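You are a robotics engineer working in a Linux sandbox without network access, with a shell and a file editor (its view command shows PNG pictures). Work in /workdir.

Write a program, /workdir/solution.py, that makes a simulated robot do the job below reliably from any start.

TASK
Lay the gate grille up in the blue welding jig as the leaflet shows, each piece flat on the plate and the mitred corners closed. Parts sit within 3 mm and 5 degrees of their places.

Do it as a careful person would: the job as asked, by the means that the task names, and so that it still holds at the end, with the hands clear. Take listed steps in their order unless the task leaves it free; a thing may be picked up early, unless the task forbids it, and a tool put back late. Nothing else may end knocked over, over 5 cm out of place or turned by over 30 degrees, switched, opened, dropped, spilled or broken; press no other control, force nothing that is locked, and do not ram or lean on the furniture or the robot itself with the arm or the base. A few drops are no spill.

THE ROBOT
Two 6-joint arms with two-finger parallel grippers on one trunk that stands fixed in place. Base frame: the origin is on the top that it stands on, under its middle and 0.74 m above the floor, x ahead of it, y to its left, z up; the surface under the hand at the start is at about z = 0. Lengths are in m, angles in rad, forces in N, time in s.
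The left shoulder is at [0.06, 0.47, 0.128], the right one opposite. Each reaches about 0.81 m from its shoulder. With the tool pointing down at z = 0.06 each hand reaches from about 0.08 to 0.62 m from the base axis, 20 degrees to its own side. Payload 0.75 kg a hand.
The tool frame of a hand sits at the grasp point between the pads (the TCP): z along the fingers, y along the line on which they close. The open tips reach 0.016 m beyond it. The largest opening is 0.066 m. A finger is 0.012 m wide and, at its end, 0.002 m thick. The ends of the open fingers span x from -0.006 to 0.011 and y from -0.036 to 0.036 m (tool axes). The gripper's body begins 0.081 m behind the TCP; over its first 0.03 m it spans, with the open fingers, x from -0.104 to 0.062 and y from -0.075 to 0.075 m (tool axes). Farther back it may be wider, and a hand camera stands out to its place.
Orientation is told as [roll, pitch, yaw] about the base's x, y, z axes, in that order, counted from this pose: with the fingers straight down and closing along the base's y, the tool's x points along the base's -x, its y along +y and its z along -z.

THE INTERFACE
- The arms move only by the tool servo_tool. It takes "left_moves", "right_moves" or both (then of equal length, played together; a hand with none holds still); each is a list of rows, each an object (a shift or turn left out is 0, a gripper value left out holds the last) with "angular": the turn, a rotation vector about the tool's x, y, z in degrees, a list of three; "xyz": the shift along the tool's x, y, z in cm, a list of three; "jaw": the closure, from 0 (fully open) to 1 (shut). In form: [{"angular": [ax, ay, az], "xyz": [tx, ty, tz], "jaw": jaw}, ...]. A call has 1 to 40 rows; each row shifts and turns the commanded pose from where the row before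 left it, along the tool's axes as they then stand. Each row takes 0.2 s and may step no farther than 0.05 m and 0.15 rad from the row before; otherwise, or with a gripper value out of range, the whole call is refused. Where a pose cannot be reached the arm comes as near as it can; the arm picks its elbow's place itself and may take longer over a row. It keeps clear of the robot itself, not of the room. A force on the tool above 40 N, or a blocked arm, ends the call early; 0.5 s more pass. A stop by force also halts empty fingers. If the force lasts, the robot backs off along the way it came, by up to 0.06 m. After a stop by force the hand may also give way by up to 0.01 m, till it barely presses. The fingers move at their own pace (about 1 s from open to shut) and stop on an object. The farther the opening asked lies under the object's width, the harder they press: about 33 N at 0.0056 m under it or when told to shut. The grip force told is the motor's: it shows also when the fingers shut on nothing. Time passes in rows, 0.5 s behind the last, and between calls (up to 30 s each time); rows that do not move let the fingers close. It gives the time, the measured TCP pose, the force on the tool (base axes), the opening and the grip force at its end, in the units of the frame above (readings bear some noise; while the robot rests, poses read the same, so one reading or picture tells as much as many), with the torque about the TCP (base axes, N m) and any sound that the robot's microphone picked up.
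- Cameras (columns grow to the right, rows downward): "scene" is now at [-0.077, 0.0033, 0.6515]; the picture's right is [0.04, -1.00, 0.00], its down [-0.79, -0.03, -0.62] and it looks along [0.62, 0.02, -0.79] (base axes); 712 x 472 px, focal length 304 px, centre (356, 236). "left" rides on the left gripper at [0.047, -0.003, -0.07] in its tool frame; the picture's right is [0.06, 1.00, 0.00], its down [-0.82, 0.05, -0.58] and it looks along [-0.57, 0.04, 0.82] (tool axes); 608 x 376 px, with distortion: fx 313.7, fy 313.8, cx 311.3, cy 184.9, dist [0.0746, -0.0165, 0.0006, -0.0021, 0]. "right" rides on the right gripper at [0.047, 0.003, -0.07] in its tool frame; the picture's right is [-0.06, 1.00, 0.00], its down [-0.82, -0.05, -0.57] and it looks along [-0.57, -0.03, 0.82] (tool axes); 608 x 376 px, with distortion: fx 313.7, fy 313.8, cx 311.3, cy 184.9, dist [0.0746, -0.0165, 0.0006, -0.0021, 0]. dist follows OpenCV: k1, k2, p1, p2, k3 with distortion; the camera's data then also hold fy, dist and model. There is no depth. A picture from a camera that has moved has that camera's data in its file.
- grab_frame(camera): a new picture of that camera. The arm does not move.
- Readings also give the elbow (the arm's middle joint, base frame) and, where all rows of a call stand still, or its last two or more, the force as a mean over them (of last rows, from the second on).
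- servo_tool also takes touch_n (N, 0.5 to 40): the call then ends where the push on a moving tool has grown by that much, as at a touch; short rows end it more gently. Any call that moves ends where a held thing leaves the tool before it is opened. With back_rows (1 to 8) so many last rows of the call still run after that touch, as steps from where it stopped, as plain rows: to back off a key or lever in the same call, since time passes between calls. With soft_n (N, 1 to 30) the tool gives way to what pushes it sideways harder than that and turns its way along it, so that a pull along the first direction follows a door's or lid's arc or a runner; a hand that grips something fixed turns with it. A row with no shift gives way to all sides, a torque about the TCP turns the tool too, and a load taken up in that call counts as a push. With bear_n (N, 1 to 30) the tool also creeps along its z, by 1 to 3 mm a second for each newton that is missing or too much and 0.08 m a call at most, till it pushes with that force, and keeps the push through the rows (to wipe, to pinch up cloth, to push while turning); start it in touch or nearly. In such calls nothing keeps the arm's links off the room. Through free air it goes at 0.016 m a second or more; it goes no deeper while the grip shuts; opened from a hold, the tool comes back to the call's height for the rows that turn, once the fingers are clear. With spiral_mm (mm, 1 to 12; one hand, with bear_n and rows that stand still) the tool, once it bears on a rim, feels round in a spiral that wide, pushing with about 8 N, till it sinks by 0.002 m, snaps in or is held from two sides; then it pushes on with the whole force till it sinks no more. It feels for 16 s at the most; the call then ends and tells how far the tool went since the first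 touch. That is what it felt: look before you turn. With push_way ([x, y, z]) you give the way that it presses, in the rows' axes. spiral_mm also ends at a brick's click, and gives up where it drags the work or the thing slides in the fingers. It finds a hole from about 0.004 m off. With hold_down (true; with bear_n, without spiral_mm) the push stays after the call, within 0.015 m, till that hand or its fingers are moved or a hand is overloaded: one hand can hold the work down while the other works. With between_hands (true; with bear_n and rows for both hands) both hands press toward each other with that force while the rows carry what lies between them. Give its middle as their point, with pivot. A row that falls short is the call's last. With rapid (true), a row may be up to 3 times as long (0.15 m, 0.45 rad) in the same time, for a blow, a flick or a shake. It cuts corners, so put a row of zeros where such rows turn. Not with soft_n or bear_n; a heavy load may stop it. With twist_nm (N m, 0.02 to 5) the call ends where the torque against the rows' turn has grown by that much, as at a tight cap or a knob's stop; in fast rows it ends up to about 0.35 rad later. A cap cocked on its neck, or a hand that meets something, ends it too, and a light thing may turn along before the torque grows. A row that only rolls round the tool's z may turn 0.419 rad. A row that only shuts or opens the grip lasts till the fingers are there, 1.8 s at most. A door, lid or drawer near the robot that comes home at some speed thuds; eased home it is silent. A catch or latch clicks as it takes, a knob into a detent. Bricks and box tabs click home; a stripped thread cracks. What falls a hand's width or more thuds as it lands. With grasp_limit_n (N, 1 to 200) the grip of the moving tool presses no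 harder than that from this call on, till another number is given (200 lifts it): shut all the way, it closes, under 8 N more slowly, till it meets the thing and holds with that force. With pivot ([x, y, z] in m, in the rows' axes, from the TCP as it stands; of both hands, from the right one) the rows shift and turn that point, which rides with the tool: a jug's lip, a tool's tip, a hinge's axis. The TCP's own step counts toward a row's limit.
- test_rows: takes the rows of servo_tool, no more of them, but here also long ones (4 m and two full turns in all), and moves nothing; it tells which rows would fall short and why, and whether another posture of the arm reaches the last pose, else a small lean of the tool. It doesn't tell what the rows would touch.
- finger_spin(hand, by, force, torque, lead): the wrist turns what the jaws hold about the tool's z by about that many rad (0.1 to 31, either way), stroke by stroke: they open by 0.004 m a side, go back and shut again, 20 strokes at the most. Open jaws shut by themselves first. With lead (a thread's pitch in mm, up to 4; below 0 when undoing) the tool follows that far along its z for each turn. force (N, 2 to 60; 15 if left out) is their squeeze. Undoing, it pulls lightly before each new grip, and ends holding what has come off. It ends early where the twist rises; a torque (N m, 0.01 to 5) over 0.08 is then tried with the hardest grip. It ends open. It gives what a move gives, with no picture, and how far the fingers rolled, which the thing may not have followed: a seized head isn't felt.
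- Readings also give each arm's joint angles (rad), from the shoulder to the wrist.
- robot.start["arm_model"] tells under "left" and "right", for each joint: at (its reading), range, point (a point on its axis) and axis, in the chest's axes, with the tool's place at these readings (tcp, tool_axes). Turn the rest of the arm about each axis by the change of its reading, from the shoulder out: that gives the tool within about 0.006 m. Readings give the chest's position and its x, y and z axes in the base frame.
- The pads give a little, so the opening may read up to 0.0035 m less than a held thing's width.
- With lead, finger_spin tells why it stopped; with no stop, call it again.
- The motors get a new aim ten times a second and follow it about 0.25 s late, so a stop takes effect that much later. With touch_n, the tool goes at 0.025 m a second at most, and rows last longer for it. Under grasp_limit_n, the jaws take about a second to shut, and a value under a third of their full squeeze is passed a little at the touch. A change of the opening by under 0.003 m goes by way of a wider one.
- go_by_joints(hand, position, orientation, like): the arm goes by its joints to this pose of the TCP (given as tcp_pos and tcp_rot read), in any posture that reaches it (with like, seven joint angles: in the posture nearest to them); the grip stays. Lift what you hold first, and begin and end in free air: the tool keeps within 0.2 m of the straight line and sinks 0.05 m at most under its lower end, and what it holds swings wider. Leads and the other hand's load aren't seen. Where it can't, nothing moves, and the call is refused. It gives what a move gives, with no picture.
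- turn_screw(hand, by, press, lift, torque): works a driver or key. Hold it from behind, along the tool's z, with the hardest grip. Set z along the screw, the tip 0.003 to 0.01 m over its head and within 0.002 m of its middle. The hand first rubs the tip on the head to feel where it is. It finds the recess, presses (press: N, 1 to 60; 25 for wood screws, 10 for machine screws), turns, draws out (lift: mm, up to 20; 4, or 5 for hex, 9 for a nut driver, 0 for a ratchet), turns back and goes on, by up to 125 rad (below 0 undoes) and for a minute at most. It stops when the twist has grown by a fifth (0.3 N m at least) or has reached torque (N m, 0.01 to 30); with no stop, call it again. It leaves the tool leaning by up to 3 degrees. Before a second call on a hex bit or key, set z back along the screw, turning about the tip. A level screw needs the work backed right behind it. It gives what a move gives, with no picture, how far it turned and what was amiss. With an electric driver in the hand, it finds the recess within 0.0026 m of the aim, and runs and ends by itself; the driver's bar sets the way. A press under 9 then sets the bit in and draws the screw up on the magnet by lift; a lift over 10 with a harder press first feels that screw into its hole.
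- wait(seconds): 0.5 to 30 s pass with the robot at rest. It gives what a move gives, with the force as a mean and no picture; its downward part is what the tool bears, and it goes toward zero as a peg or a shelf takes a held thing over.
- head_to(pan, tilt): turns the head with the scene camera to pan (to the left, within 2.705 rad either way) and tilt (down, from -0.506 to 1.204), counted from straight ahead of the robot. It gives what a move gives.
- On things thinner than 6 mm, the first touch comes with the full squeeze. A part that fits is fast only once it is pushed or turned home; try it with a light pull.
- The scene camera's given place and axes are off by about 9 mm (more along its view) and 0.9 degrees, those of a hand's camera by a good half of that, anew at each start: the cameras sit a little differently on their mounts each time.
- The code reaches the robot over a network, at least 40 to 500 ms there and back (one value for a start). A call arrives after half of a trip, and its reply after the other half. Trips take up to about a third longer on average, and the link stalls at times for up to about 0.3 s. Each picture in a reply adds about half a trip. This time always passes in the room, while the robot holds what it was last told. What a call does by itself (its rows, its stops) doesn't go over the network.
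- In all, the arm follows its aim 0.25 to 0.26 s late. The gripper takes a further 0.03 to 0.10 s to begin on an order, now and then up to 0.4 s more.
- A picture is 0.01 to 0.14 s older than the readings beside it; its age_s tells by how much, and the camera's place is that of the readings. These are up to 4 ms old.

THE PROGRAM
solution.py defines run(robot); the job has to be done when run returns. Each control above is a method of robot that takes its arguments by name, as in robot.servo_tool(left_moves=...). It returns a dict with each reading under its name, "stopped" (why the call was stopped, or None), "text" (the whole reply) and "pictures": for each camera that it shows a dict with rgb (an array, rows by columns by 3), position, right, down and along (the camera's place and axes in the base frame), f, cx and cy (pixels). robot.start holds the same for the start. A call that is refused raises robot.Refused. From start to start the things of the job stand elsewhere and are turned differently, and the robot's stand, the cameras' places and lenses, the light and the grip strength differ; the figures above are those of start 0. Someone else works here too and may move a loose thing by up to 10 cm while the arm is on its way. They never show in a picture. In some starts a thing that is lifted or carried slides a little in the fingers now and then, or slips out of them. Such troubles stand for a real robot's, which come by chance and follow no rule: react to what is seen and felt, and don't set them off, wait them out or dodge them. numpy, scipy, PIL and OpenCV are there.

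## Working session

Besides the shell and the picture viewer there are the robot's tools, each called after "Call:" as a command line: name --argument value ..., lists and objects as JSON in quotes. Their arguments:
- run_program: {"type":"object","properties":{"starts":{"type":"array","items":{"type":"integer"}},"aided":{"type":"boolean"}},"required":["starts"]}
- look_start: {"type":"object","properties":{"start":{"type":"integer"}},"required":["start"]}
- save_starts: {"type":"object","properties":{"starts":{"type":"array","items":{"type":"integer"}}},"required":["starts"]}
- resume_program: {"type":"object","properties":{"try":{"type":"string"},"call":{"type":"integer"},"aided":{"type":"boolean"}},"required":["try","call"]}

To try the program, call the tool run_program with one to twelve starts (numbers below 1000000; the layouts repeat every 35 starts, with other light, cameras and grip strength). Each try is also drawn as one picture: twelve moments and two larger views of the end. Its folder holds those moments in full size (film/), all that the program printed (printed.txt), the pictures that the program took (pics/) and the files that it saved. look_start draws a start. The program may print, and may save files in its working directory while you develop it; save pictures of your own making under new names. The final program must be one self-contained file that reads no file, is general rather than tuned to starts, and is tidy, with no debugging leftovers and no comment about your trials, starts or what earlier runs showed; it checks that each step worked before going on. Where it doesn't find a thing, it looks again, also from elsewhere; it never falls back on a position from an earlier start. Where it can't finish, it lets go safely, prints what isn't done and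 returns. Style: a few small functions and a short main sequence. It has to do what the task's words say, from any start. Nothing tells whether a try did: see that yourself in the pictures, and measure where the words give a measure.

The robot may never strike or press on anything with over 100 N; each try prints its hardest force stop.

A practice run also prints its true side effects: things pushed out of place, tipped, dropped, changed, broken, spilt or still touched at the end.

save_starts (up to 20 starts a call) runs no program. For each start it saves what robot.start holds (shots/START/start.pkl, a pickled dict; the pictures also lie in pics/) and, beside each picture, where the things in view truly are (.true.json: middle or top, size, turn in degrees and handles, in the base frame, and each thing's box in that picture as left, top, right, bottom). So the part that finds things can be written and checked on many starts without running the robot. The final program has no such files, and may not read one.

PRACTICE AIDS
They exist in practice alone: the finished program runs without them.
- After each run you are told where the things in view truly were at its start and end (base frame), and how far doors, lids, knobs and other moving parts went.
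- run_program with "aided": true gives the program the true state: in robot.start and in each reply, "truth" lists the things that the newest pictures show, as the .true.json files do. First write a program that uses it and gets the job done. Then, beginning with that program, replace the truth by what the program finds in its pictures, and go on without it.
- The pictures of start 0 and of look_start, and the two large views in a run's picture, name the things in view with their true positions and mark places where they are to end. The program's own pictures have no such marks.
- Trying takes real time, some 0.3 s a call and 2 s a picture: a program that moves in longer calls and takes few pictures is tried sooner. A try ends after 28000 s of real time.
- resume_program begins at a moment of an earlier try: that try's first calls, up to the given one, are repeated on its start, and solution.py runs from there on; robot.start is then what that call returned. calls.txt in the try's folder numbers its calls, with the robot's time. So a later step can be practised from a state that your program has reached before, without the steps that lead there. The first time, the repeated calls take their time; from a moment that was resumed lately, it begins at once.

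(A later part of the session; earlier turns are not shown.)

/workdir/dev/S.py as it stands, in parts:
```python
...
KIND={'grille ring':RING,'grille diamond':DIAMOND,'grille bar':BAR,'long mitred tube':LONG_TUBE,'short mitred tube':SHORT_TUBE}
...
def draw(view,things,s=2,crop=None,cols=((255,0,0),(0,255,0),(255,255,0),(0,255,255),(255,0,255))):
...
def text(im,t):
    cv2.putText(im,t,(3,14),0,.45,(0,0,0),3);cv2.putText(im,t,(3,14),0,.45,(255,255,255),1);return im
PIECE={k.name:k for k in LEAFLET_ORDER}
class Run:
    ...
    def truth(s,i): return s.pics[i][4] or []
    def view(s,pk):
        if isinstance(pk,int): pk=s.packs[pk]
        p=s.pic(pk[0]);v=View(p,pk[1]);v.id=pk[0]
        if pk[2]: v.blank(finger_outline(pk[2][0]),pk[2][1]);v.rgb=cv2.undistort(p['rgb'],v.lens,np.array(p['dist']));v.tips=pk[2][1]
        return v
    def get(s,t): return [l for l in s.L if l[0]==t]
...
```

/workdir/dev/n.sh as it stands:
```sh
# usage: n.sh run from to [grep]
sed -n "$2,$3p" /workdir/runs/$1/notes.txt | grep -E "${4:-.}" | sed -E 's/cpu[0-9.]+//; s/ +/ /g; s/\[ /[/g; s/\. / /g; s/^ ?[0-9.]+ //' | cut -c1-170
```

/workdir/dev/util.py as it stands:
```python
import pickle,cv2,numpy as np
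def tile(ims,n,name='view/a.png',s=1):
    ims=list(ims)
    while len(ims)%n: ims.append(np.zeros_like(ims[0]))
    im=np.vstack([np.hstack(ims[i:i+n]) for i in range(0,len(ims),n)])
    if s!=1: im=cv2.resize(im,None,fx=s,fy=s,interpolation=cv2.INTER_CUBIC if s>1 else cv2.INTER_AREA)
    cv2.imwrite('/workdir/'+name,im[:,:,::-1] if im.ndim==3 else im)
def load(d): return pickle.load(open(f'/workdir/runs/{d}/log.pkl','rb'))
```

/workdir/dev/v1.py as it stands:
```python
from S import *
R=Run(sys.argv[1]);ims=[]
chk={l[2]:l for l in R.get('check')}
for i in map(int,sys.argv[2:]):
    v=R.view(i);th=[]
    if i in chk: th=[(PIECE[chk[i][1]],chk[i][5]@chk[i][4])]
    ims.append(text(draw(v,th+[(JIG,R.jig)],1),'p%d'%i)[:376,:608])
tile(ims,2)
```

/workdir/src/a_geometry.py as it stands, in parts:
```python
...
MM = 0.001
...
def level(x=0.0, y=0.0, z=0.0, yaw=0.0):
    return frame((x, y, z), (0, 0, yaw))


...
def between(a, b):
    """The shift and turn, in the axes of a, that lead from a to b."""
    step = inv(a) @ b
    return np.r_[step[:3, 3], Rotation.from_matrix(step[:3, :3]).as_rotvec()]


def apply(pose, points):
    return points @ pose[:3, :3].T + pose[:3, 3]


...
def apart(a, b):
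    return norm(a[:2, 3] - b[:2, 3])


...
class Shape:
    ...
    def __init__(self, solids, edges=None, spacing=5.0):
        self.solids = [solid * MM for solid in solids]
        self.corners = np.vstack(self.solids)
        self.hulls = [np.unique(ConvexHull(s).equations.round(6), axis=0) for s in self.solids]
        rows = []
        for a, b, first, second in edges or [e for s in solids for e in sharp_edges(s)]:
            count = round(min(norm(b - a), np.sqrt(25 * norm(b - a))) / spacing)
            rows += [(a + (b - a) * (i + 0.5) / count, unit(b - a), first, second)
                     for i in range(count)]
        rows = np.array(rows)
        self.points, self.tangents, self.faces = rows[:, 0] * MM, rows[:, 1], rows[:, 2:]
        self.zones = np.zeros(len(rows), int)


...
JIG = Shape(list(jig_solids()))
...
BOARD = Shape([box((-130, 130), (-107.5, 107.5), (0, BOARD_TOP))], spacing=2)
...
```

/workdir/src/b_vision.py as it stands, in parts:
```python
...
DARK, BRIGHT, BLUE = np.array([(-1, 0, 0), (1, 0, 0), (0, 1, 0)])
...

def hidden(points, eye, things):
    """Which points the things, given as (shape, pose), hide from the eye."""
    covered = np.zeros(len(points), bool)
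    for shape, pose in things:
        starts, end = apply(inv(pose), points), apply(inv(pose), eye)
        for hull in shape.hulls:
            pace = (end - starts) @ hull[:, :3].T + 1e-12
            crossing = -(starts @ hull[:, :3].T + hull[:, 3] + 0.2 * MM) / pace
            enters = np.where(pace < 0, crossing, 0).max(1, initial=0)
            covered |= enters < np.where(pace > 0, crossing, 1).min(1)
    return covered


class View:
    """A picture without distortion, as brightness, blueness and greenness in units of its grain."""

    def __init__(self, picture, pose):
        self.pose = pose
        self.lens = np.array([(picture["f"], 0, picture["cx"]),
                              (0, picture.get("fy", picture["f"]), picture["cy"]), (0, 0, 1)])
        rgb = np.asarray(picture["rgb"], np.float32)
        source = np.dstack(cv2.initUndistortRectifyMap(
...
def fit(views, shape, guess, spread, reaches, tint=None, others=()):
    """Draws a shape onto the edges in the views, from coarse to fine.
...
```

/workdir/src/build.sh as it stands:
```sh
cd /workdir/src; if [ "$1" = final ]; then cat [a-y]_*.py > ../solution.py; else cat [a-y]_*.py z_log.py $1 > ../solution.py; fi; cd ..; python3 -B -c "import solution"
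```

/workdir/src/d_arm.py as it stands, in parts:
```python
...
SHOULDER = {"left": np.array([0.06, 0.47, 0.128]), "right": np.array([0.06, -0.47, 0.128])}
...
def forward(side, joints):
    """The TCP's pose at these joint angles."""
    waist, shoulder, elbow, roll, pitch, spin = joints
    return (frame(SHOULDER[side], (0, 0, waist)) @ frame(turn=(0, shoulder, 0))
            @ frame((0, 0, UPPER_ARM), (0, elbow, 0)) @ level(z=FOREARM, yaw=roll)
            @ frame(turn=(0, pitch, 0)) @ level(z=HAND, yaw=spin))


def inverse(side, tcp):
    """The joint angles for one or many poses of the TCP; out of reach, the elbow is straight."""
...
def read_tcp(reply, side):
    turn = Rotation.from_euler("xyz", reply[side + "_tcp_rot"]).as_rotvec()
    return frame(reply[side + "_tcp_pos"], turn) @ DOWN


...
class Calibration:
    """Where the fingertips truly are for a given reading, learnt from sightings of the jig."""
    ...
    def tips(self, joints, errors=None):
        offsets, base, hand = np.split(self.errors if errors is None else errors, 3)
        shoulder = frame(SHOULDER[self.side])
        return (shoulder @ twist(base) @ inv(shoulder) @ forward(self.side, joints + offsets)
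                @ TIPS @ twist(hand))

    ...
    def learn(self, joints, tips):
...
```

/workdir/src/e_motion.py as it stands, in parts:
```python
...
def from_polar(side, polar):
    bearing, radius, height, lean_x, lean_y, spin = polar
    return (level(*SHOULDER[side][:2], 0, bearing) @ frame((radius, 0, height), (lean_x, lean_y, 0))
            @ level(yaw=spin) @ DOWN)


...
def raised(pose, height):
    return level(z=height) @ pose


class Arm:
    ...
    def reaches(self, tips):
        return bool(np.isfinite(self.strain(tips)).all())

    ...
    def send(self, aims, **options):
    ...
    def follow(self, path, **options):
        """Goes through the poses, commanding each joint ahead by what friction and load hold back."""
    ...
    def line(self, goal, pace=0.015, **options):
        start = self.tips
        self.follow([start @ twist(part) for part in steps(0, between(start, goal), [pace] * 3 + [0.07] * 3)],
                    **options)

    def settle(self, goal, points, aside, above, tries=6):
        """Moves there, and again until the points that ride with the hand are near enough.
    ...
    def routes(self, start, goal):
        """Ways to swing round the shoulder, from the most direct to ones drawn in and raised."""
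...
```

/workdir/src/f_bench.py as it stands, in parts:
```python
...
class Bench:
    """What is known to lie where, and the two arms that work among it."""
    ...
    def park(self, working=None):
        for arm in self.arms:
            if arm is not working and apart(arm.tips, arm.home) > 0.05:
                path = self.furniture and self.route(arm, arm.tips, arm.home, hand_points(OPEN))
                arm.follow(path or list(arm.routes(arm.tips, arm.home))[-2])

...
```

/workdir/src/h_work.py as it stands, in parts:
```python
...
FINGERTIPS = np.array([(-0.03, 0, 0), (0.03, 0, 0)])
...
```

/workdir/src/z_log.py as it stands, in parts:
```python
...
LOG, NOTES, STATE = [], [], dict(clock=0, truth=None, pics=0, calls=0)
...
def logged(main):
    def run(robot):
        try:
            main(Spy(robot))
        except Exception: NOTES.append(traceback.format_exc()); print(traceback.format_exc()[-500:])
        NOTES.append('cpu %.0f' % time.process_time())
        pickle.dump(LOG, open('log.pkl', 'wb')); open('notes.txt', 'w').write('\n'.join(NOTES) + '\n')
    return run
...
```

```bash
cd /workdir/dev && cat t8.py t6.py; cat > c1.py <<'E'
from S import *
for d in sys.argv[1:]:
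    R=Run(d)
    print(d,[t for i in R.pics for t in R.truth(i) if 'jig' in t['name']][0])
    for side in SHOULDER:
        Ls=[l for l in R.get('learn') if l[1]==side]
        c=Calibration(side);c.sightings=[(l[2],l[3]) for l in Ls[:-1]];c.learn(*Ls[-1][2:4]);c.sightings.pop();c.learn(*Ls[-1][2:4])
        A=np.array([between(c.tips(l[2]),l[3])*U for l in Ls]);B=np.array([between(R.jig,c.tips(l[2])@inv(l[3])@R.jig)*U for l in Ls])
        np.set_printoptions(precision=2)
        print(side,len(Ls),'tips mad',1.48*np.median(abs(A),0),'jig mad',1.48*np.median(abs(B),0));print('  err',c.errors/c.SPREAD)
        for l,b in zip(Ls,B):
            if abs(b[3:]).max()>.7 or abs(b[:3]).max()>2: print('   p',l[5],b)
E
OMP_NUM_THREADS=1 python3 c1.py 012_start35 012_start114; grep -nE " p(214|227|230) " ../runs/012_start35/notes.txt | sed -E 's/cpu[0-9.]+//; s/ +/ /g; s/\[ /[/g; s/\. / /g' | cut -c1-130
```

```text
from S import *
for d in sys.argv[1:]:
  R=Run(d)
  for h in SHOULDER:
    L=[l for l in R.get('learn') if l[1]==h];c=Calibration(h);c.sightings=[(l[2],l[3]) for l in L[:-1]];t=time.time();c.learn(*L[-1][2:4])
    print(d,h,len(L),'%.1fs'%(time.time()-t),c.errors/c.SPREAD)
    for l in L[:8]: print('  ',l[5],between(l[4],l[3])*U,between(c.tips(l[2]),l[3])*U)
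    print('  rest',np.std([between(c.tips(l[2]),l[3])*U for l in L[4:]],0))
from S import *
for d in sys.argv[1:]:
    R=Run(d);I=R.get('inspect');tr=R.truth([i for i,p in R.pics.items() if p[2]=='scene'][-1]);P=[t for t in tr if t['name'] in KIND]
    B=[max(l[4],key=lambda a:a[2]) for l in I];near=[min(P,key=lambda t:norm(b[1][:2,3]-t['centre'][:2])) for b in B]
    W=truth_frame(R,[(b[1][:3,3],t['centre']) for b,t in zip(B,near) if b[2]>.5]+[(R.jig[:3,3],tr[0]['centre'])]);out=[]
    for n,(l,b,t) in enumerate(zip(I,B,near)):
        T=W@b[1];e=(T[:3,3]-t['centre'])*1000;ti=np.degrees(np.arccos(min(1,abs(T[2,2]))));tt=min(t['tilt'],180-t['tilt'])
        out.append('%d:'%n+'/'.join('%s%d'%(a[0][0],a[2]*100) for a in sorted(l[4],key=lambda a:-a[2]))+(' %d,%d,%d'%tuple(e.round())+(' t%d/%d'%(ti,tt) if abs(ti-tt)>2.5 else '') if norm(e)<20 and KIND[t['name']].name==b[0] else ' X%s%d'%(KIND[t['name']].name[0],norm(e))))
    print(d,' | '.join(out))
012_start35 {'name': 'blue welding jig', 'centre': [0.335, 0.01, 0.012], 'size': [0.27, 0.19, 0.024], 'yaw': -90.0, 'tilt': 0, 'foot_top_z': [0.0, 0.024]}
left 31 tips mad [0.73 0.49 0.7  0.36 0.21 0.19] jig mad [0.78 0.54 0.42 0.4  0.2  0.21]
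  err [ 1.67  0.67 -0.18 -1.35  0.2  -1.29  0.89 -0.56 -0.04  0.29 -1.61  0.12 -0.37  0.13 -1.48 -0.26  0.04 -0.19]
   p 185 [-0.57 -0.68 -1.64  0.81 -0.14 -0.06]
   p 195 [-0.79 -0.73 -2.06  0.39  0.1  -0.05]
right 22 tips mad [0.36 0.9  0.5  0.15 0.11 0.06] jig mad [0.24 0.47 0.51 0.17 0.14 0.05]
  err [ 0.43  0.37  0.36 -0.23  0.75 -0.47  1.93 -0.66 -0.07  0.19 -0.93  0.04 -0.29  0.14  0.42  0.23 -0.02 -0.08]
   p 10 [-0.17  0.1  -0.86  2.01  0.14  0.2 ]
012_start114 {'name': 'blue welding jig', 'centre': [0.273, 0.001, 0.012], 'size': [0.27, 0.19, 0.024], 'yaw': -5.0, 'tilt': 0, 'foot_top_z': [0.0, 0.024]}
left 16 tips mad [0.24 0.4  0.37 0.17 0.45 0.21] jig mad [0.67 0.94 0.65 0.43 0.21 0.17]
  err [-0.5  -1.07  0.4   1.15  0.81  1.22  1.05  0.27 -0.85 -0.18  1.4  -0.04 -0.06  0.12 -0.93  0.34 -0.68  0.18]
right 31 tips mad [0.29 0.54 0.38 0.11 0.14 0.08] jig mad [0.39 0.3  0.33 0.12 0.11 0.09]
  err [ 1.06  0.9   0.06 -1.31  0.27  1.04  1.17  0.69 -0.24  0.31 -1.29  0.08 -0.19  0.35  0.35  1.23 -0.23  0.15]
354:1940.7 c964 p214 look [-0.1 -0.5 0.1 0 -0.1 0.1] 0.70 true-est [0.4 -0.8 -0.3] tilt 0
355:1944.1 c966 p214 settle z43 n1 [0.3 1.5] F [1 -1 1.]
356:1949.5 c970 p214 settle z24 n4 [2.3 4.4] F [-4 3 22.]
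357:1949.5 c970 p214 TROUBLE the fingers do not get down beside the short tube
381:2053.5 c1037 p227 look [-0.3 -0 0.1 0 -0.1 0.1] 0.75 true-est [0.6 -1.1 -0.5] tilt 0
382:2058.3 c1040 p227 settle z43 n2 [0.8 0.2] F [-0 1 2.]
383:2063.7 c1044 p227 settle z24 n4 [1.3 5 ] F [-4 6 22.]
384:2063.7 c1044 p227 TROUBLE the fingers do not get down beside the short tube
388:2086.6 c1056 p230 look [-0.6 0.4 0 0 -0.1 0.1] 0.77 true-est [0.9 -1.3 -0.9] tilt 0
389:2091.5 c1059 p230 settle z43 n2 [0.2 -1.5] F [1 -2 -1.]
390:2097.0 c1063 p230 settle z24 n4 [2.6 4.5] F [-5 3 20.]
391:2097.0 c1063 p230 TROUBLE the fingers do not get down beside the short tube
```

```bash
cd /workdir/dev && cat > c2.py <<'E'
from S import *
R=Run(sys.argv[1]);ims=[]
for i in map(int,sys.argv[2:]):
    l=[l for l in R.get('learn') if l[5]==i][0];v=R.view(i);v.pose=l[3]@inv(v.tips)@v.pose
    ims.append(text(draw(v,[(JIG,R.jig)],1.5),'p%d'%i))
tile(ims,2,s=.85)
E
OMP_NUM_THREADS=1 python3 c2.py 012_start35 10 9 195 213
```

```text
(no output)
```

View /workdir/view/a.png

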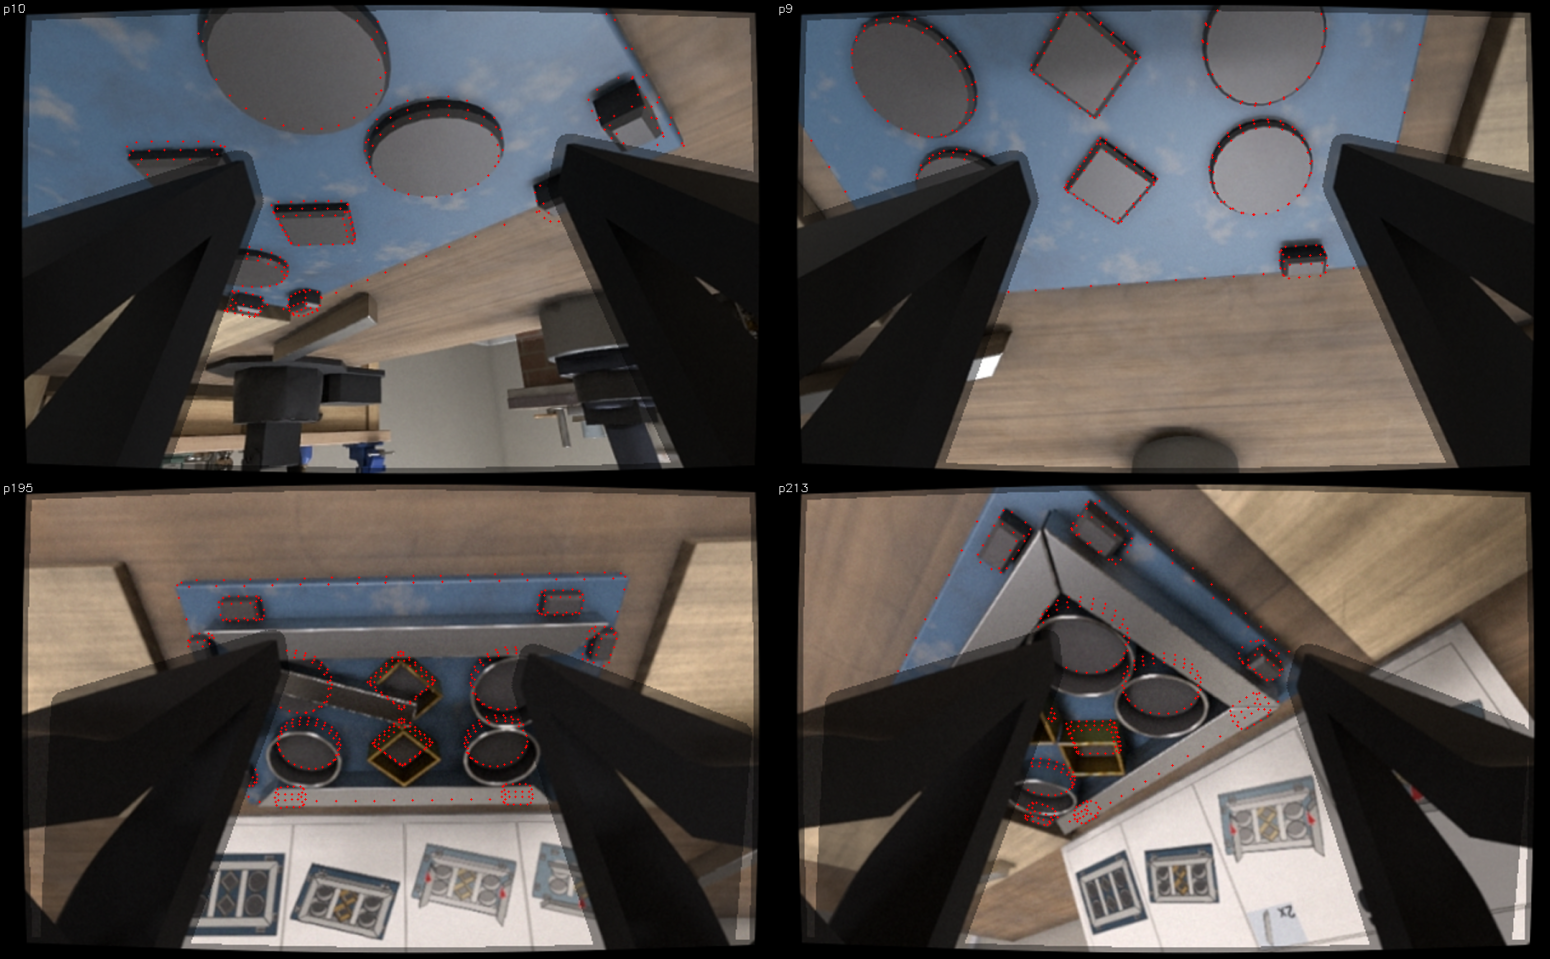

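```bash
cd /workdir && python3 - <<'E'
import re
p='src/b_vision.py';s=open(p).read()
old=s[s.index('def hidden('):s.index('class View:')]
new='''def hidden(points, eye, things):
    """Which points the things, given as (shape, pose), hide from the eye."""
    covered = np.zeros(len(points), bool)
    for shape, pose in things:
        starts, end = apply(inv(pose), points), apply(inv(pose), eye)
        for hull in shape.hulls:
            pace = (end - starts) @ hull[:, :3].T + 1e-12
            crossing = -(starts @ hull[:, :3].T + hull[:, 3] + 0.2 * MM) / pace
            enters, leaves = np.where(pace < 0, crossing, 0).max(1, initial=0), np.where(pace > 0, crossing, 1)
            up_the_bore = shape.hollow & (enters == 0) & (abs(hull[leaves.argmin(1), 2]) > 0.9)
            covered |= (enters < leaves.min(1)) & ~up_the_bore
    return covered


'''
s=s.replace(old,new);open(p,'w').write(s)
p='src/a_geometry.py';s=open(p).read()
s=s.replace("        self.zones = np.zeros(len(rows), int)\n","        self.zones, self.hollow = np.zeros(len(rows), int), False\n");open(p,'w').write(s)
E
cd dev; cat > c3.py <<'E'
from S import *
np.set_printoptions(precision=2)
for d in sys.argv[1:]:
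    R=Run(d);I=R.get('inspect')
    for side in SHOULDER:
        Ls=[l for l in R.get('learn') if l[1]==side]
        c=Calibration(side);c.sightings=[(l[2],l[3]) for l in Ls[:-1]];c.learn(*Ls[-1][2:4]);c.sightings.pop();c.learn(*Ls[-1][2:4])
        V=[]
        for l in Ls:
            v=R.view(l[5]);eye=inv(v.tips)@v.pose;v.pose=c.tips(l[2])@eye
            o=[[(PIECE[n],T) for n,T in i[5]] for i in I if l[5] in [p[0] for p in i[3]]]
            V.append((l,v,eye,o[0] if o else []))
        for sp,re in (([.005]*3+[.02]*3,(8,5,3,2,1.5,1.5)),([.005]*3+[.02]*3,(5,3,2,1.5,1.5)),([.002]*3+[.005]*3,(5,3,2,1.5,1.5))):
            S=[];F=[]
            for l,v,eye,o in V:
                T,f=fit([v],JIG,R.jig,sp,re,others=o);S.append((l[2],R.jig@inv(T)@c.tips(l[2])));F.append(f)
            k=Calibration(side);k.errors=c.errors;k.sightings=S[:-1];k.learn(*S[-1])
            A=np.array([between(k.tips(q),t)*U for q,t in S])
            print(d,side,len(S),'rms',np.sqrt((A**2).mean(0)),'max',abs(A).max(0).round(1),'found %.2f %.2f'%(min(F),np.mean(F)))
E
OMP_NUM_THREADS=1 python3 c3.py 012_start35 012_start114
cat > h1.py <<'E'
from S import *
for d in sys.argv[1:]:
    R=Run(d);last=None;out=[]
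    for l in R.get('check'):
        _,n,i,held,_,tips=l;v=R.view(i);k=PIECE[n]
        T,f=fit([v],k,tips@held,[.004,.0005,.003,.005,.1,.02],(24,16,10,6,4,3))
        e=between(tips@held,T)*U
        if last is None or not np.allclose(last,held): out.append('\n%s p%d'%(n[:5],i))
        last=held;out.append('[%.1f %.1f %.1f|%.1f %.1f %d]'%(*e[:3],*e[4:],f*100))
    print(*out)
E
OMP_NUM_THREADS=1 python3 h1.py 012_start114
```

```text
012_start35 left 31 rms [0.41 0.46 0.55 0.18 0.17 0.15] max [0.8 1.3 0.9 0.3 0.5 0.3] found 0.45 0.54
012_start35 left 31 rms [0.41 0.45 0.57 0.18 0.18 0.16] max [0.8 1.3 1.  0.3 0.5 0.3] found 0.45 0.54
012_start35 left 31 rms [0.34 0.21 0.39 0.06 0.06 0.09] max [0.7 0.5 0.7 0.2 0.1 0.2] found 0.44 0.54
012_start35 right 22 rms [0.3  0.57 0.43 0.16 0.12 0.09] max [0.9 1.4 1.2 0.3 0.4 0.2] found 0.50 0.61
012_start35 right 22 rms [0.31 0.57 0.43 0.16 0.12 0.09] max [0.9 1.4 1.2 0.3 0.4 0.2] found 0.50 0.61
012_start35 right 22 rms [0.22 0.38 0.4  0.06 0.05 0.06] max [0.5 0.7 0.9 0.2 0.1 0.1] found 0.50 0.61
012_start114 left 16 rms [0.4  0.36 0.48 0.09 0.24 0.13] max [0.9 1.  1.2 0.2 0.5 0.3] found 0.46 0.49
012_start114 left 16 rms [0.4  0.36 0.48 0.09 0.24 0.13] max [0.9 1.  1.1 0.2 0.4 0.3] found 0.46 0.49
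012_start114 left 16 rms [0.22 0.24 0.34 0.05 0.08 0.08] max [0.5 0.7 0.7 0.1 0.2 0.2] found 0.46 0.49
012_start114 right 31 rms [0.38 0.35 0.57 0.13 0.15 0.07] max [1.1 0.9 1.5 0.3 0.3 0.2] found 0.49 0.54
012_start114 right 31 rms [0.37 0.36 0.57 0.13 0.15 0.07] max [1.1 0.9 1.5 0.3 0.3 0.2] found 0.49 0.54
012_start114 right 31 rms [0.29 0.3  0.42 0.05 0.06 0.04] max [0.8 0.8 0.8 0.1 0.2 0.1] found 0.49 0.54

ring p39 [0.0 0.0 -0.1|-0.8 -0.0 56] [-0.3 -0.1 0.2|-1.0 0.0 56] [-0.4 -0.1 -0.0|-1.2 -0.0 46] [-0.3 -0.1 -0.1|-1.0 0.0 52] 
ring p46 [-0.7 0.0 0.4|-0.6 0.0 51] [-0.9 0.0 0.5|-0.8 0.0 56] [-0.8 -0.0 0.4|-1.1 0.0 53] [-0.5 -0.0 0.2|0.3 0.0 55] 
ring p53 [0.0 -0.1 0.9|-0.3 0.0 43] [-0.3 -0.0 1.5|0.3 0.0 57] [-0.1 -0.0 1.2|-0.5 -0.0 50] [0.2 -0.0 0.7|-1.4 0.0 47] 
ring p60 [-0.1 -0.0 0.8|-1.5 -0.0 47] [-0.4 -0.1 0.9|-1.4 0.0 46] [-0.5 0.0 1.2|-2.0 0.0 54] [-0.4 0.0 1.1|-2.2 0.0 55] 
diamo p67 [0.1 -0.1 1.2|-0.8 0.0 56] [-0.0 -0.1 0.8|-1.6 0.1 64] [0.2 -0.1 0.8|0.3 0.0 55] [0.2 -0.1 0.8|0.2 0.0 60] 
diamo p74 [-1.0 0.1 -0.8|0.9 0.4 43] [-0.7 0.2 -0.6|3.7 0.3 46] [-0.8 0.1 -0.4|3.4 0.2 48] [-1.0 -0.0 0.2|-0.2 -0.1 53] 
bar p81 [-0.2 -0.1 -0.5|-0.9 0.0 78] [-0.2 -0.1 -0.6|-1.0 -0.1 75] [0.6 -0.1 -0.3|0.7 0.1 55] [-0.1 -0.1 -0.1|0.1 0.0 70] 
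bar p88 [-0.3 -0.0 -0.2|-0.2 0.1 69] [-0.4 0.0 -0.3|-0.3 0.1 64] 
bar p93 [0.1 -0.1 -0.1|-0.3 -0.0 65] [0.0 -0.0 -0.2|-0.3 0.0 70] 
bar p98 [0.5 -0.1 -0.6|-0.4 0.1 67] [0.4 -0.0 -0.7|-0.7 -0.0 66] [0.5 -0.1 -0.1|-0.1 0.1 56] [0.5 0.0 0.5|-1.4 0.0 53] 
bar p105 [-0.0 -0.1 -0.0|-0.8 0.0 73] [0.1 -0.1 0.3|-0.4 0.0 74] 
bar p110 [-0.1 -0.0 0.0|-0.5 0.2 72] [-0.2 -0.0 -0.0|-0.7 0.2 66] 
bar p115 [0.4 0.0 0.4|-1.6 0.1 72] [0.4 0.0 0.4|-1.6 0.1 70] 
long  p120 [0.2 -0.1 0.3|-0.1 -0.2 60] [0.1 -0.1 0.0|0.2 -0.1 16] [-0.0 -0.1 -0.1|-0.7 0.9 17] [-0.6 0.0 -0.1|-0.1 0.1 60] 
long  p127 [-0.0 0.0 1.0|-0.9 -0.1 77] [-0.0 0.1 1.2|-1.4 0.1 77] 
long  p132 [-0.0 -0.0 1.1|-0.6 -0.3 75] [-0.0 0.0 1.3|-0.7 0.0 74] 
long  p137 [-0.0 0.1 1.2|-1.0 0.4 80] [-0.0 0.0 1.7|-1.0 0.2 78] 
long  p142 [-0.0 0.0 1.7|-1.0 0.1 77] [-0.0 0.1 1.6|-1.1 -0.0 78] 
long  p147 [-0.0 -0.0 1.6|-0.9 -0.1 78] [-0.0 0.0 1.6|-0.9 0.0 76] 
long  p158 [-0.0 -0.1 -0.3|1.0 -0.4 76] [-0.0 -0.1 -0.6|0.9 -0.4 65] [0.0 0.1 0.5|0.4 -0.2 67] [0.0 0.1 0.3|1.1 -0.1 77] 
long  p165 [0.5 0.0 0.5|-0.1 -0.4 81] [0.5 0.0 0.6|-0.1 -0.3 81] 
short p170 [-0.8 -0.0 0.1|0.6 -0.1 57] [-1.3 -0.1 0.6|0.6 -0.3 43] [-0.7 -0.0 0.7|0.7 -0.1 42] [-0.7 -0.0 0.7|0.6 -0.1 42]
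```

```bash
cd /workdir/dev; grep -nE " p(118|119|12[0-5]) " ../runs/012_start114/notes.txt | sed -E 's/cpu[0-9.]+//; s/ +/ /g; s/\[ /[/g; s/\. / /g' | cut -c1-150;  OMP_NUM_THREADS=1 python3 h1.py 012_start35 | awk 'NF>14'; OMP_NUM_THREADS=1 python3 v1.py 012_start114 120 121 122 123
```

```text
175: 839.5 c520 p118 inspect bar 0.66 [250.6 14.5 19.8] y85.1 t1.2 
176: 839.5 c520 p118 review place 0 [2 0.5] jig [34.6 -1.2 19.8] y-89.9 t1.2 true-est [-0.1 -0.4 0.2] tilt 0
177: 839.5 c521 p118 PLAN long tube left 1.4 [172.8 283.3 10.9] y113.3 t0.7 -> [290.6 75.1 22 ] y-5.0 t0.0 grasp [-17 0 1 0 -0 180.] 
178: 857.5 c526 p119 look [0.4 -0.3 0 -0 0 -0.1] 0.61 true-est [-0.8 -0.7 -0.9] tilt 0
179: 860.3 c528 p119 settle z31 n1 [1.3 1.5] F [0 -0 1.]
180: 862.7 c530 p119 settle z12 n2 [0.4 -0.7] F [0 -0 0.]
181: 863.9 c531 p119 hold gap 19.4 [-0.3 -0 0.7 0 0.1 -0 ]
182: 863.9 c532 p120 check [-0 -0 0 0 0 -0.] true-est [-1.2 -1 -0.9] tilt 0
183: 866.4 c534 p121 check [-0 -0 0 0 0 -0.] true-est [-3.1 -0.5 -5.4] tilt 14
184: 872.9 c536 p122 check [-0 -0 0 0 0 -0.] true-est [-1.6 0.4 -4.5] tilt 14
185: 879.5 c542 p122 settle z49 n6 [2.4 -0.4] F [-1 -2 -4.]
186: 881.9 c544 p122 settle z38 n2 [1.2 0.3] F [-0 -2 2.]
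187: 884.1 c546 p122 settle z27 n2 [1.3 -1.5] F [1 -4 -1.]
188: 890.2 c552 p122 settle z23 n6 [1.7 0.3] F [2 -2 -0.]
189: 890.2 c553 p123 check [-0 -0 0 0 0 -0.] true-est [0.1 0.8 -0.8] tilt 0
190: 904.8 c562 p125 inspect long tube 0.64 [291.5 75.5 21.3] y-4.7 t4.0 
191: 904.8 c562 p125 review place None [1.9 2.2] jig [-0.8 -65.5 21.3] y-179.7 t4.0 true-est [-0.6 0.8 0.7] tilt 0
192: 904.8 c562 p125 PLAN long tube left 1.2 [291.5 75.5 21.3] y-4.7 t4.0 -> [290.6 75.1 22 ] y-5.0 t0.0 grasp [-17 0 1 0 -0 0.] 
ring p38 [-2.0 -0.1 -0.0|-0.7 0.0 62] [-2.2 0.0 0.2|-0.3 -0.0 69] [-2.2 -0.0 0.1|-0.6 0.0 68] [-2.0 0.0 -0.1|-0.9 0.0 67] 
ring p45 [-0.2 0.0 -0.3|-1.0 -0.0 58] [-0.6 -0.0 0.1|-0.6 0.0 62] [-0.8 -0.1 0.2|-0.7 0.0 70] [-0.6 -0.1 0.1|4.0 -0.0 63] 
ring p55 [-1.0 -0.1 0.7|-0.4 -0.0 72] [-0.9 0.1 0.3|-0.2 -0.0 59] [-1.0 -0.0 0.3|-0.1 -0.0 62] [-1.0 -0.0 0.3|-0.3 0.0 54] 
ring p68 [0.2 0.1 0.7|-0.4 0.0 73] [0.2 0.0 0.7|-0.2 -0.0 70] [0.3 -0.0 0.6|-0.8 -0.0 69] [0.2 -0.0 0.5|0.1 0.0 65] 
ring p75 [-0.1 0.1 1.1|-0.9 -0.0 65] [-0.1 0.1 1.0|-1.2 -0.0 63] [0.0 0.1 0.9|-1.4 -0.0 66] [-0.0 0.1 0.8|-1.0 -0.0 53] 
diamo p85 [-0.6 -0.0 0.4|0.5 0.4 79] [-0.7 -0.0 0.3|0.1 0.4 68] [-0.7 -0.0 0.4|0.3 0.3 76] [-0.7 -0.0 0.4|0.1 0.3 73] 
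diamo p92 [-1.5 0.2 0.2|0.9 0.1 62] [-1.6 0.1 0.4|-0.0 -0.2 56] [-1.7 0.1 0.3|-0.4 0.0 67] [-1.6 0.2 0.3|-0.3 -0.1 66] 
diamo p102 [-0.3 -0.0 0.2|-1.9 -0.0 59] [-0.3 -0.0 0.3|-1.4 -0.1 60] [-0.4 0.0 0.4|-2.9 0.1 73] [-0.4 0.0 0.3|-2.8 0.0 74] 
diamo p109 [0.3 0.0 0.1|-2.9 0.0 63] [0.3 -0.0 0.3|-3.4 0.0 68] [0.4 0.1 -0.4|-2.7 -0.1 67] [0.5 0.1 0.1|-0.1 -0.0 69] 
bar p119 [0.3 -0.2 -0.7|-0.8 -0.1 72] [-0.1 -0.1 -0.5|-1.0 -0.0 73] [-0.3 -0.0 -0.1|-0.7 0.2 73] [0.7 -0.0 2.7|-3.0 0.1 59] 
long  p154 [-0.0 0.3 0.2|-0.3 0.1 66] [-0.0 0.2 0.1|0.1 0.1 68] [0.0 0.3 0.4|-0.3 0.0 67] [-0.0 0.2 0.7|-1.3 -0.0 82] 
long  p181 [0.1 0.0 -0.4|-0.2 0.7 66] [0.2 0.1 -0.5|-0.4 0.6 58] [-0.4 -0.1 -0.1|-0.3 0.5 68] [0.2 -0.0 0.1|0.3 -0.5 28] 
long  p191 [0.1 -0.1 0.6|0.1 -0.5 71] [-0.8 -0.1 1.4|5.4 -0.6 72] [-0.9 -0.1 1.4|5.4 -0.6 70] [-0.3 -0.1 0.9|1.2 -0.1 54] 
short p208 [0.4 0.0 -0.6|0.5 0.1 84] [-0.1 0.0 -0.9|-0.3 0.1 60] [-0.1 -0.0 -0.1|-1.3 0.3 69] [-0.6 -0.0 0.0|-0.6 0.2 69] 
```

View /workdir/view/a.png

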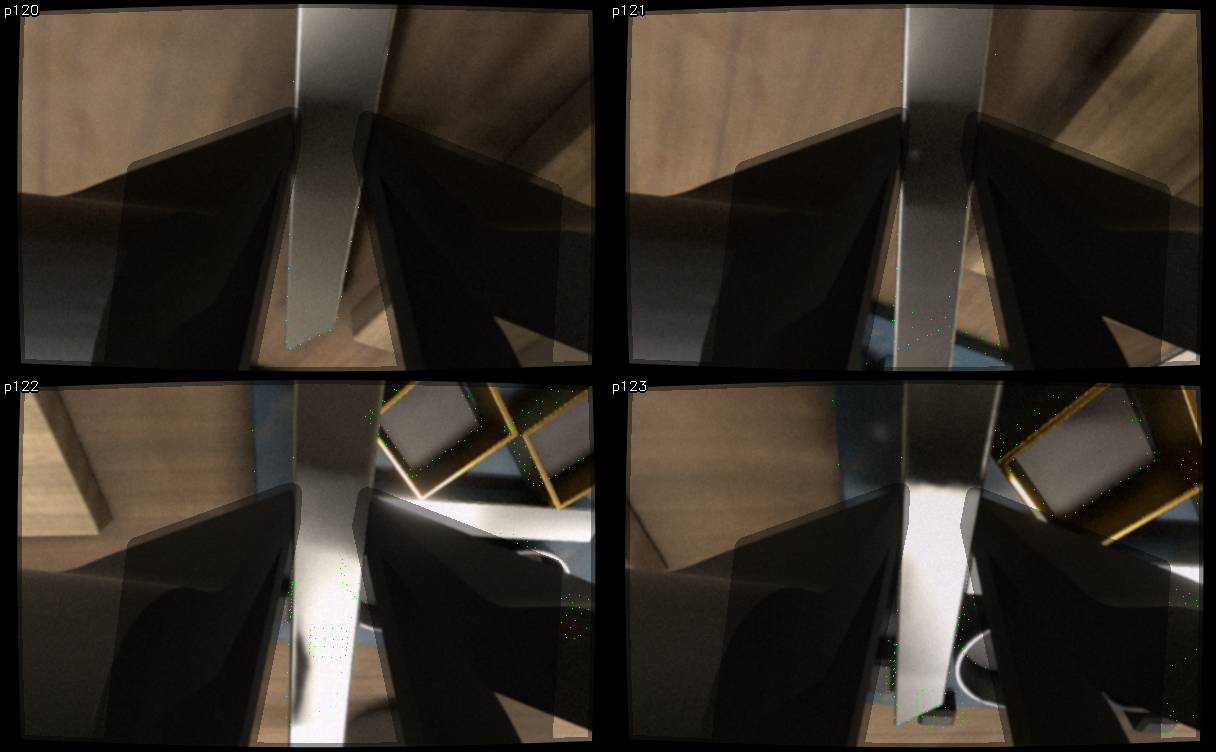

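```bash
cd /workdir/dev; cat > b1.py <<'E'
from S import *
rows=[]
for d in sys.argv[1:]:
    R=Run(d);tr=R.truth([i for i,p in R.pics.items() if p[2]=='scene'][0]);TB=[level(*t['centre'][:2],0,np.radians(t['yaw'])) for t in tr if 'board' in t['name']]
    for l in R.get('inspect')[:13]:
        n,T,f=max(l[4],key=lambda a:a[2]);k=PIECE[n]
        if f<.5: continue
        P=[t for t in R.truth(l[3][1][0]) if KIND.get(t['name']) is k]
        if not P: continue
        t=min(P,key=lambda t:norm(T[:3,3]-t['centre']));V=None
        for B in R.boards:
            def edge(B,p): q=abs(apply(inv(B),np.array(p)))[:2]-BOARD.corners.max(0)[:2];return q.max()*1000
            if abs(edge(B,T[:3,3]))>45: continue
            V=V or [R.view(p) for p in l[3]];tb=min(TB,key=lambda b:apart(b,B));o=[edge(B,T[:3,3])-edge(tb,t['centre'])]
            for tint,re in ((None,(8,5,3,2)),(BRIGHT,(12,8,5,3,2))):
                Q,g=fit(V,BOARD,B,[.003,.003,.001,1e-3,1e-3,.005],re,tint,others=[(k,T)]);o+=[edge(Q,T[:3,3])-edge(tb,t['centre']),g*10]
            rows.append(o)
A=np.array(rows);print(len(A),'mean',A.mean(0),'rms',np.sqrt((A**2).mean(0)));print(A[(abs(A[:,[1,3]])>2.2).any(1)])
E
OMP_NUM_THREADS=1 python3 b1.py 010_start79 011_start71 011_start85 011_start87 011_start90 011_start94 011_start96 011_start98 011_start101 012_start114
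cd ..; cat > src/z_sync.py <<'E'
def main(robot):
    bench = Bench(robot); arm = bench.arms[1]; bench.park(arm)
    def tour(tag):
        for pol in ((1.0, .55, .1, 0, 0, 0), (0.0, .3, .1, 0, 0, 1.5)):
            g = from_polar(arm.side, pol); arm.follow(next(arm.routes(arm.tips, g))); arm.settle(g, FINGERTIPS, 1e-4, 1e-4); print(tag, arm.sag * 1000)
    def sync():
        r = arm.reply; a = arm.tips; arm.aim = raised(read_tcp(r, arm.side), 0.005)
        arm.reply = robot.go_by_joints(hand=arm.side, position=arm.aim[:3, 3].tolist(), orientation=list(r[arm.side + '_tcp_rot']), like=list(r[arm.side + '_joint angles']))
        print('sync', between(a, arm.tips) * U, arm.reply['clock'] - r['clock'], arm.reply['text'][:160].replace('\n', '|'))
    tour('start'); sync(); tour('synced')
    try: arm.line(raised(arm.tips, -0.12), 0.006, touch_n=6)
    except Trouble as t: print(t)
    arm.line(raised(arm.tips, 0.09)); sync(); tour('after')
run = logged(main)
E
sh src/build.sh z_sync.py
```

```text
Traceback (most recent call last):
  File "/workdir/dev/b1.py", line 6, in <module>
    n,T,f=max(l[4],key=lambda a:a[2]);k=PIECE[n]
              ~^^^
IndexError: tuple index out of range
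```

Call:
run_program --starts '[35]' --aided true

```text
start 35: the program ran to its end; ended at 94 s after 47 calls; force stops 0; side effects: none; picture: runs/013_start35/film.png
truly, at the start (base frame, m): blue welding jig middle [0.335, 0.01, 0.012], turned -90.0 degrees; grille ring middle [0.198, -0.385, 0.01], turned 157.0 degrees; grille ring middle [0.265, -0.24, 0.025], turned -74.0 degrees; grille ring middle [0.378, -0.183, 0.025], turned -70.0 degrees; grille ring middle [0.492, -0.382, 0.01], turned -131.0 degrees; grille diamond middle [0.28, -0.461, 0.01], turned -8.0 degrees; grille diamond middle [0.355, -0.407, 0.025], turned 136.0 degrees; grille bar middle [0.163, -0.253, 0.008], turned 104.0 degrees; grille bar middle [0.401, -0.305, 0.023], turned 75.0 degrees; long mitred tube middle [0.163, 0.216, 0.01], turned 101.0 degrees; long mitred tube middle [0.302, 0.365, 0.025], turned 96.0 degrees; short mitred tube middle [0.495, 0.341, 0.01], turned 142.0 degrees; short mitred tube middle [0.37, 0.333, 0.025], turned -88.0 degrees; ring board middle [0.335, -0.285, 0.008], turned -90.0 degrees; leaflet middle [0.55, 0.01, 0.133], turned -90.0 degrees; tube board middle [0.327, 0.305, 0.008], turned -89.0 degrees
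truly, at the end (base frame, m): blue welding jig middle [0.335, 0.01, 0.012], turned -90.0 degrees; grille ring middle [0.198, -0.385, 0.01], turned 157.0 degrees; grille ring middle [0.265, -0.24, 0.025], turned -74.0 degrees; grille ring middle [0.378, -0.183, 0.025], turned -70.0 degrees; grille ring middle [0.492, -0.382, 0.01], turned -131.0 degrees; grille diamond middle [0.28, -0.461, 0.01], turned -8.0 degrees; grille diamond middle [0.355, -0.407, 0.025], turned 136.0 degrees; grille bar middle [0.163, -0.253, 0.008], turned 104.0 degrees; grille bar middle [0.401, -0.305, 0.023], turned 75.0 degrees; long mitred tube middle [0.163, 0.216, 0.01], turned 101.0 degrees; long mitred tube middle [0.302, 0.365, 0.025], turned 96.0 degrees; short mitred tube middle [0.495, 0.341, 0.01], turned 142.0 degrees; short mitred tube middle [0.37, 0.333, 0.025], turned -88.0 degrees; ring board middle [0.335, -0.285, 0.008], turned -90.0 degrees
start [  0.1 -15.2  22.4   1.8 -12.6   0.3]
start [  1.8  -3.3  -6.8 -12.8   3.4   9.7]
sync [ 0.2  2.9  0.1 -0.8  0.1  0. ] 0.9999999999999964 clock: 32.8|left_tcp_pos: [0.1878, 0.7264, 0.2563]|left_tcp_rot: [-0.016, 0.016, 1.104]|left_contact_force: [-1.0, -0.4, -0.6]|left_torque: [0.03, 0.01, 0.01]|l
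synced [ -0.3 -10.4  -9.3  -2.8   0.9   2.8]
synced [ -0.5  -9.9 -10.3  -2.1   0.7   1.2]
the right arm stopped: stopped in row 19 (right hand): the force on the tool changed by as much as was asked; the commanded pose now lies on the row's line, as far along as the tool got
sync [ 0.3  2.7 -0.4 -0.8  0.1  0. ] 1.0999999999999943 clock: 67.5|left_tcp_pos: [0.1878, 0.7268, 0.2561]|left_tcp_rot: [-0.016, 0.016, 1.104]|left_contact_force: [-0.7, 0.5, -0.1]|left_torque: [0.04, -0.01, 0.03]|l
after [ -2.6  -9.5 -13.7   1.    2.7  -3. ]
after [ -5.6 -10.6  -2.3   2.8  -2.9  -6.2]
```

```bash
cd /workdir; cat > src/z_sync.py <<'E'
def main(robot):
    bench = Bench(robot); arm = bench.arms[1]; bench.park(arm); rng = np.random.default_rng(1)
    def sync():
        r = arm.reply; arm.aim = raised(read_tcp(r, arm.side), 0.005)
        arm.reply = robot.go_by_joints(hand=arm.side, position=arm.aim[:3, 3].tolist(), orientation=list(r[arm.side + '_tcp_rot']), like=list(r[arm.side + '_joint angles']))
        LOG.append(('sync', arm.aim, read_tcp(arm.reply, arm.side))); arm.send([arm.aim] * 2); LOG.append(('sync', arm.aim, read_tcp(arm.reply, arm.side)))
    for k in range(3):
        sync()
        for i in range(9):
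            g = from_polar(arm.side, (rng.uniform(.9, 1.25), rng.uniform(.24, .56), rng.uniform(.09, .13), *rng.uniform(-.2, .2, 2), rng.uniform(-2, 2)))
            if not arm.reaches(g): continue
            arm.follow(next(arm.routes(arm.tips, g))); q = inverse(arm.side, arm.aim); d = rng.choice([-1, 1], 6) * np.array([.03, .05, .04, .04, .04, .04])
            for s in (1, -1):
                arm.send([forward(arm.side, q + s * d * f) for f in (.25, .5, .75, 1, 1, .75, .5, .25, .1, 0, 0)]); LOG.append(('rest', k, q, -s * np.sign(d), arm.joints))
run = logged(main)
E
sh src/build.sh z_sync.py; cd dev; sed -i 's/for l in R.get(.inspect.)\[:13\]:/for l in [l for l in R.get("inspect") if len(l)>4][:13]:/' b1.py; OMP_NUM_THREADS=1 python3 b1.py 011_start71 011_start85 011_start87 011_start90 011_start94 011_start96 011_start98 011_start101 012_start114
```

```text
Traceback (most recent call last):
  File "/workdir/dev/b1.py", line 14, in <module>
    V=V or [R.view(p) for p in l[3]];tb=min(TB,key=lambda b:apart(b,B));o=[edge(B,T[:3,3])-edge(tb,t['centre'])]
                                        ~~~^^^^^^^^^^^^^^^^^^^^^^^^^^^^
ValueError: min() iterable argument is empty
```

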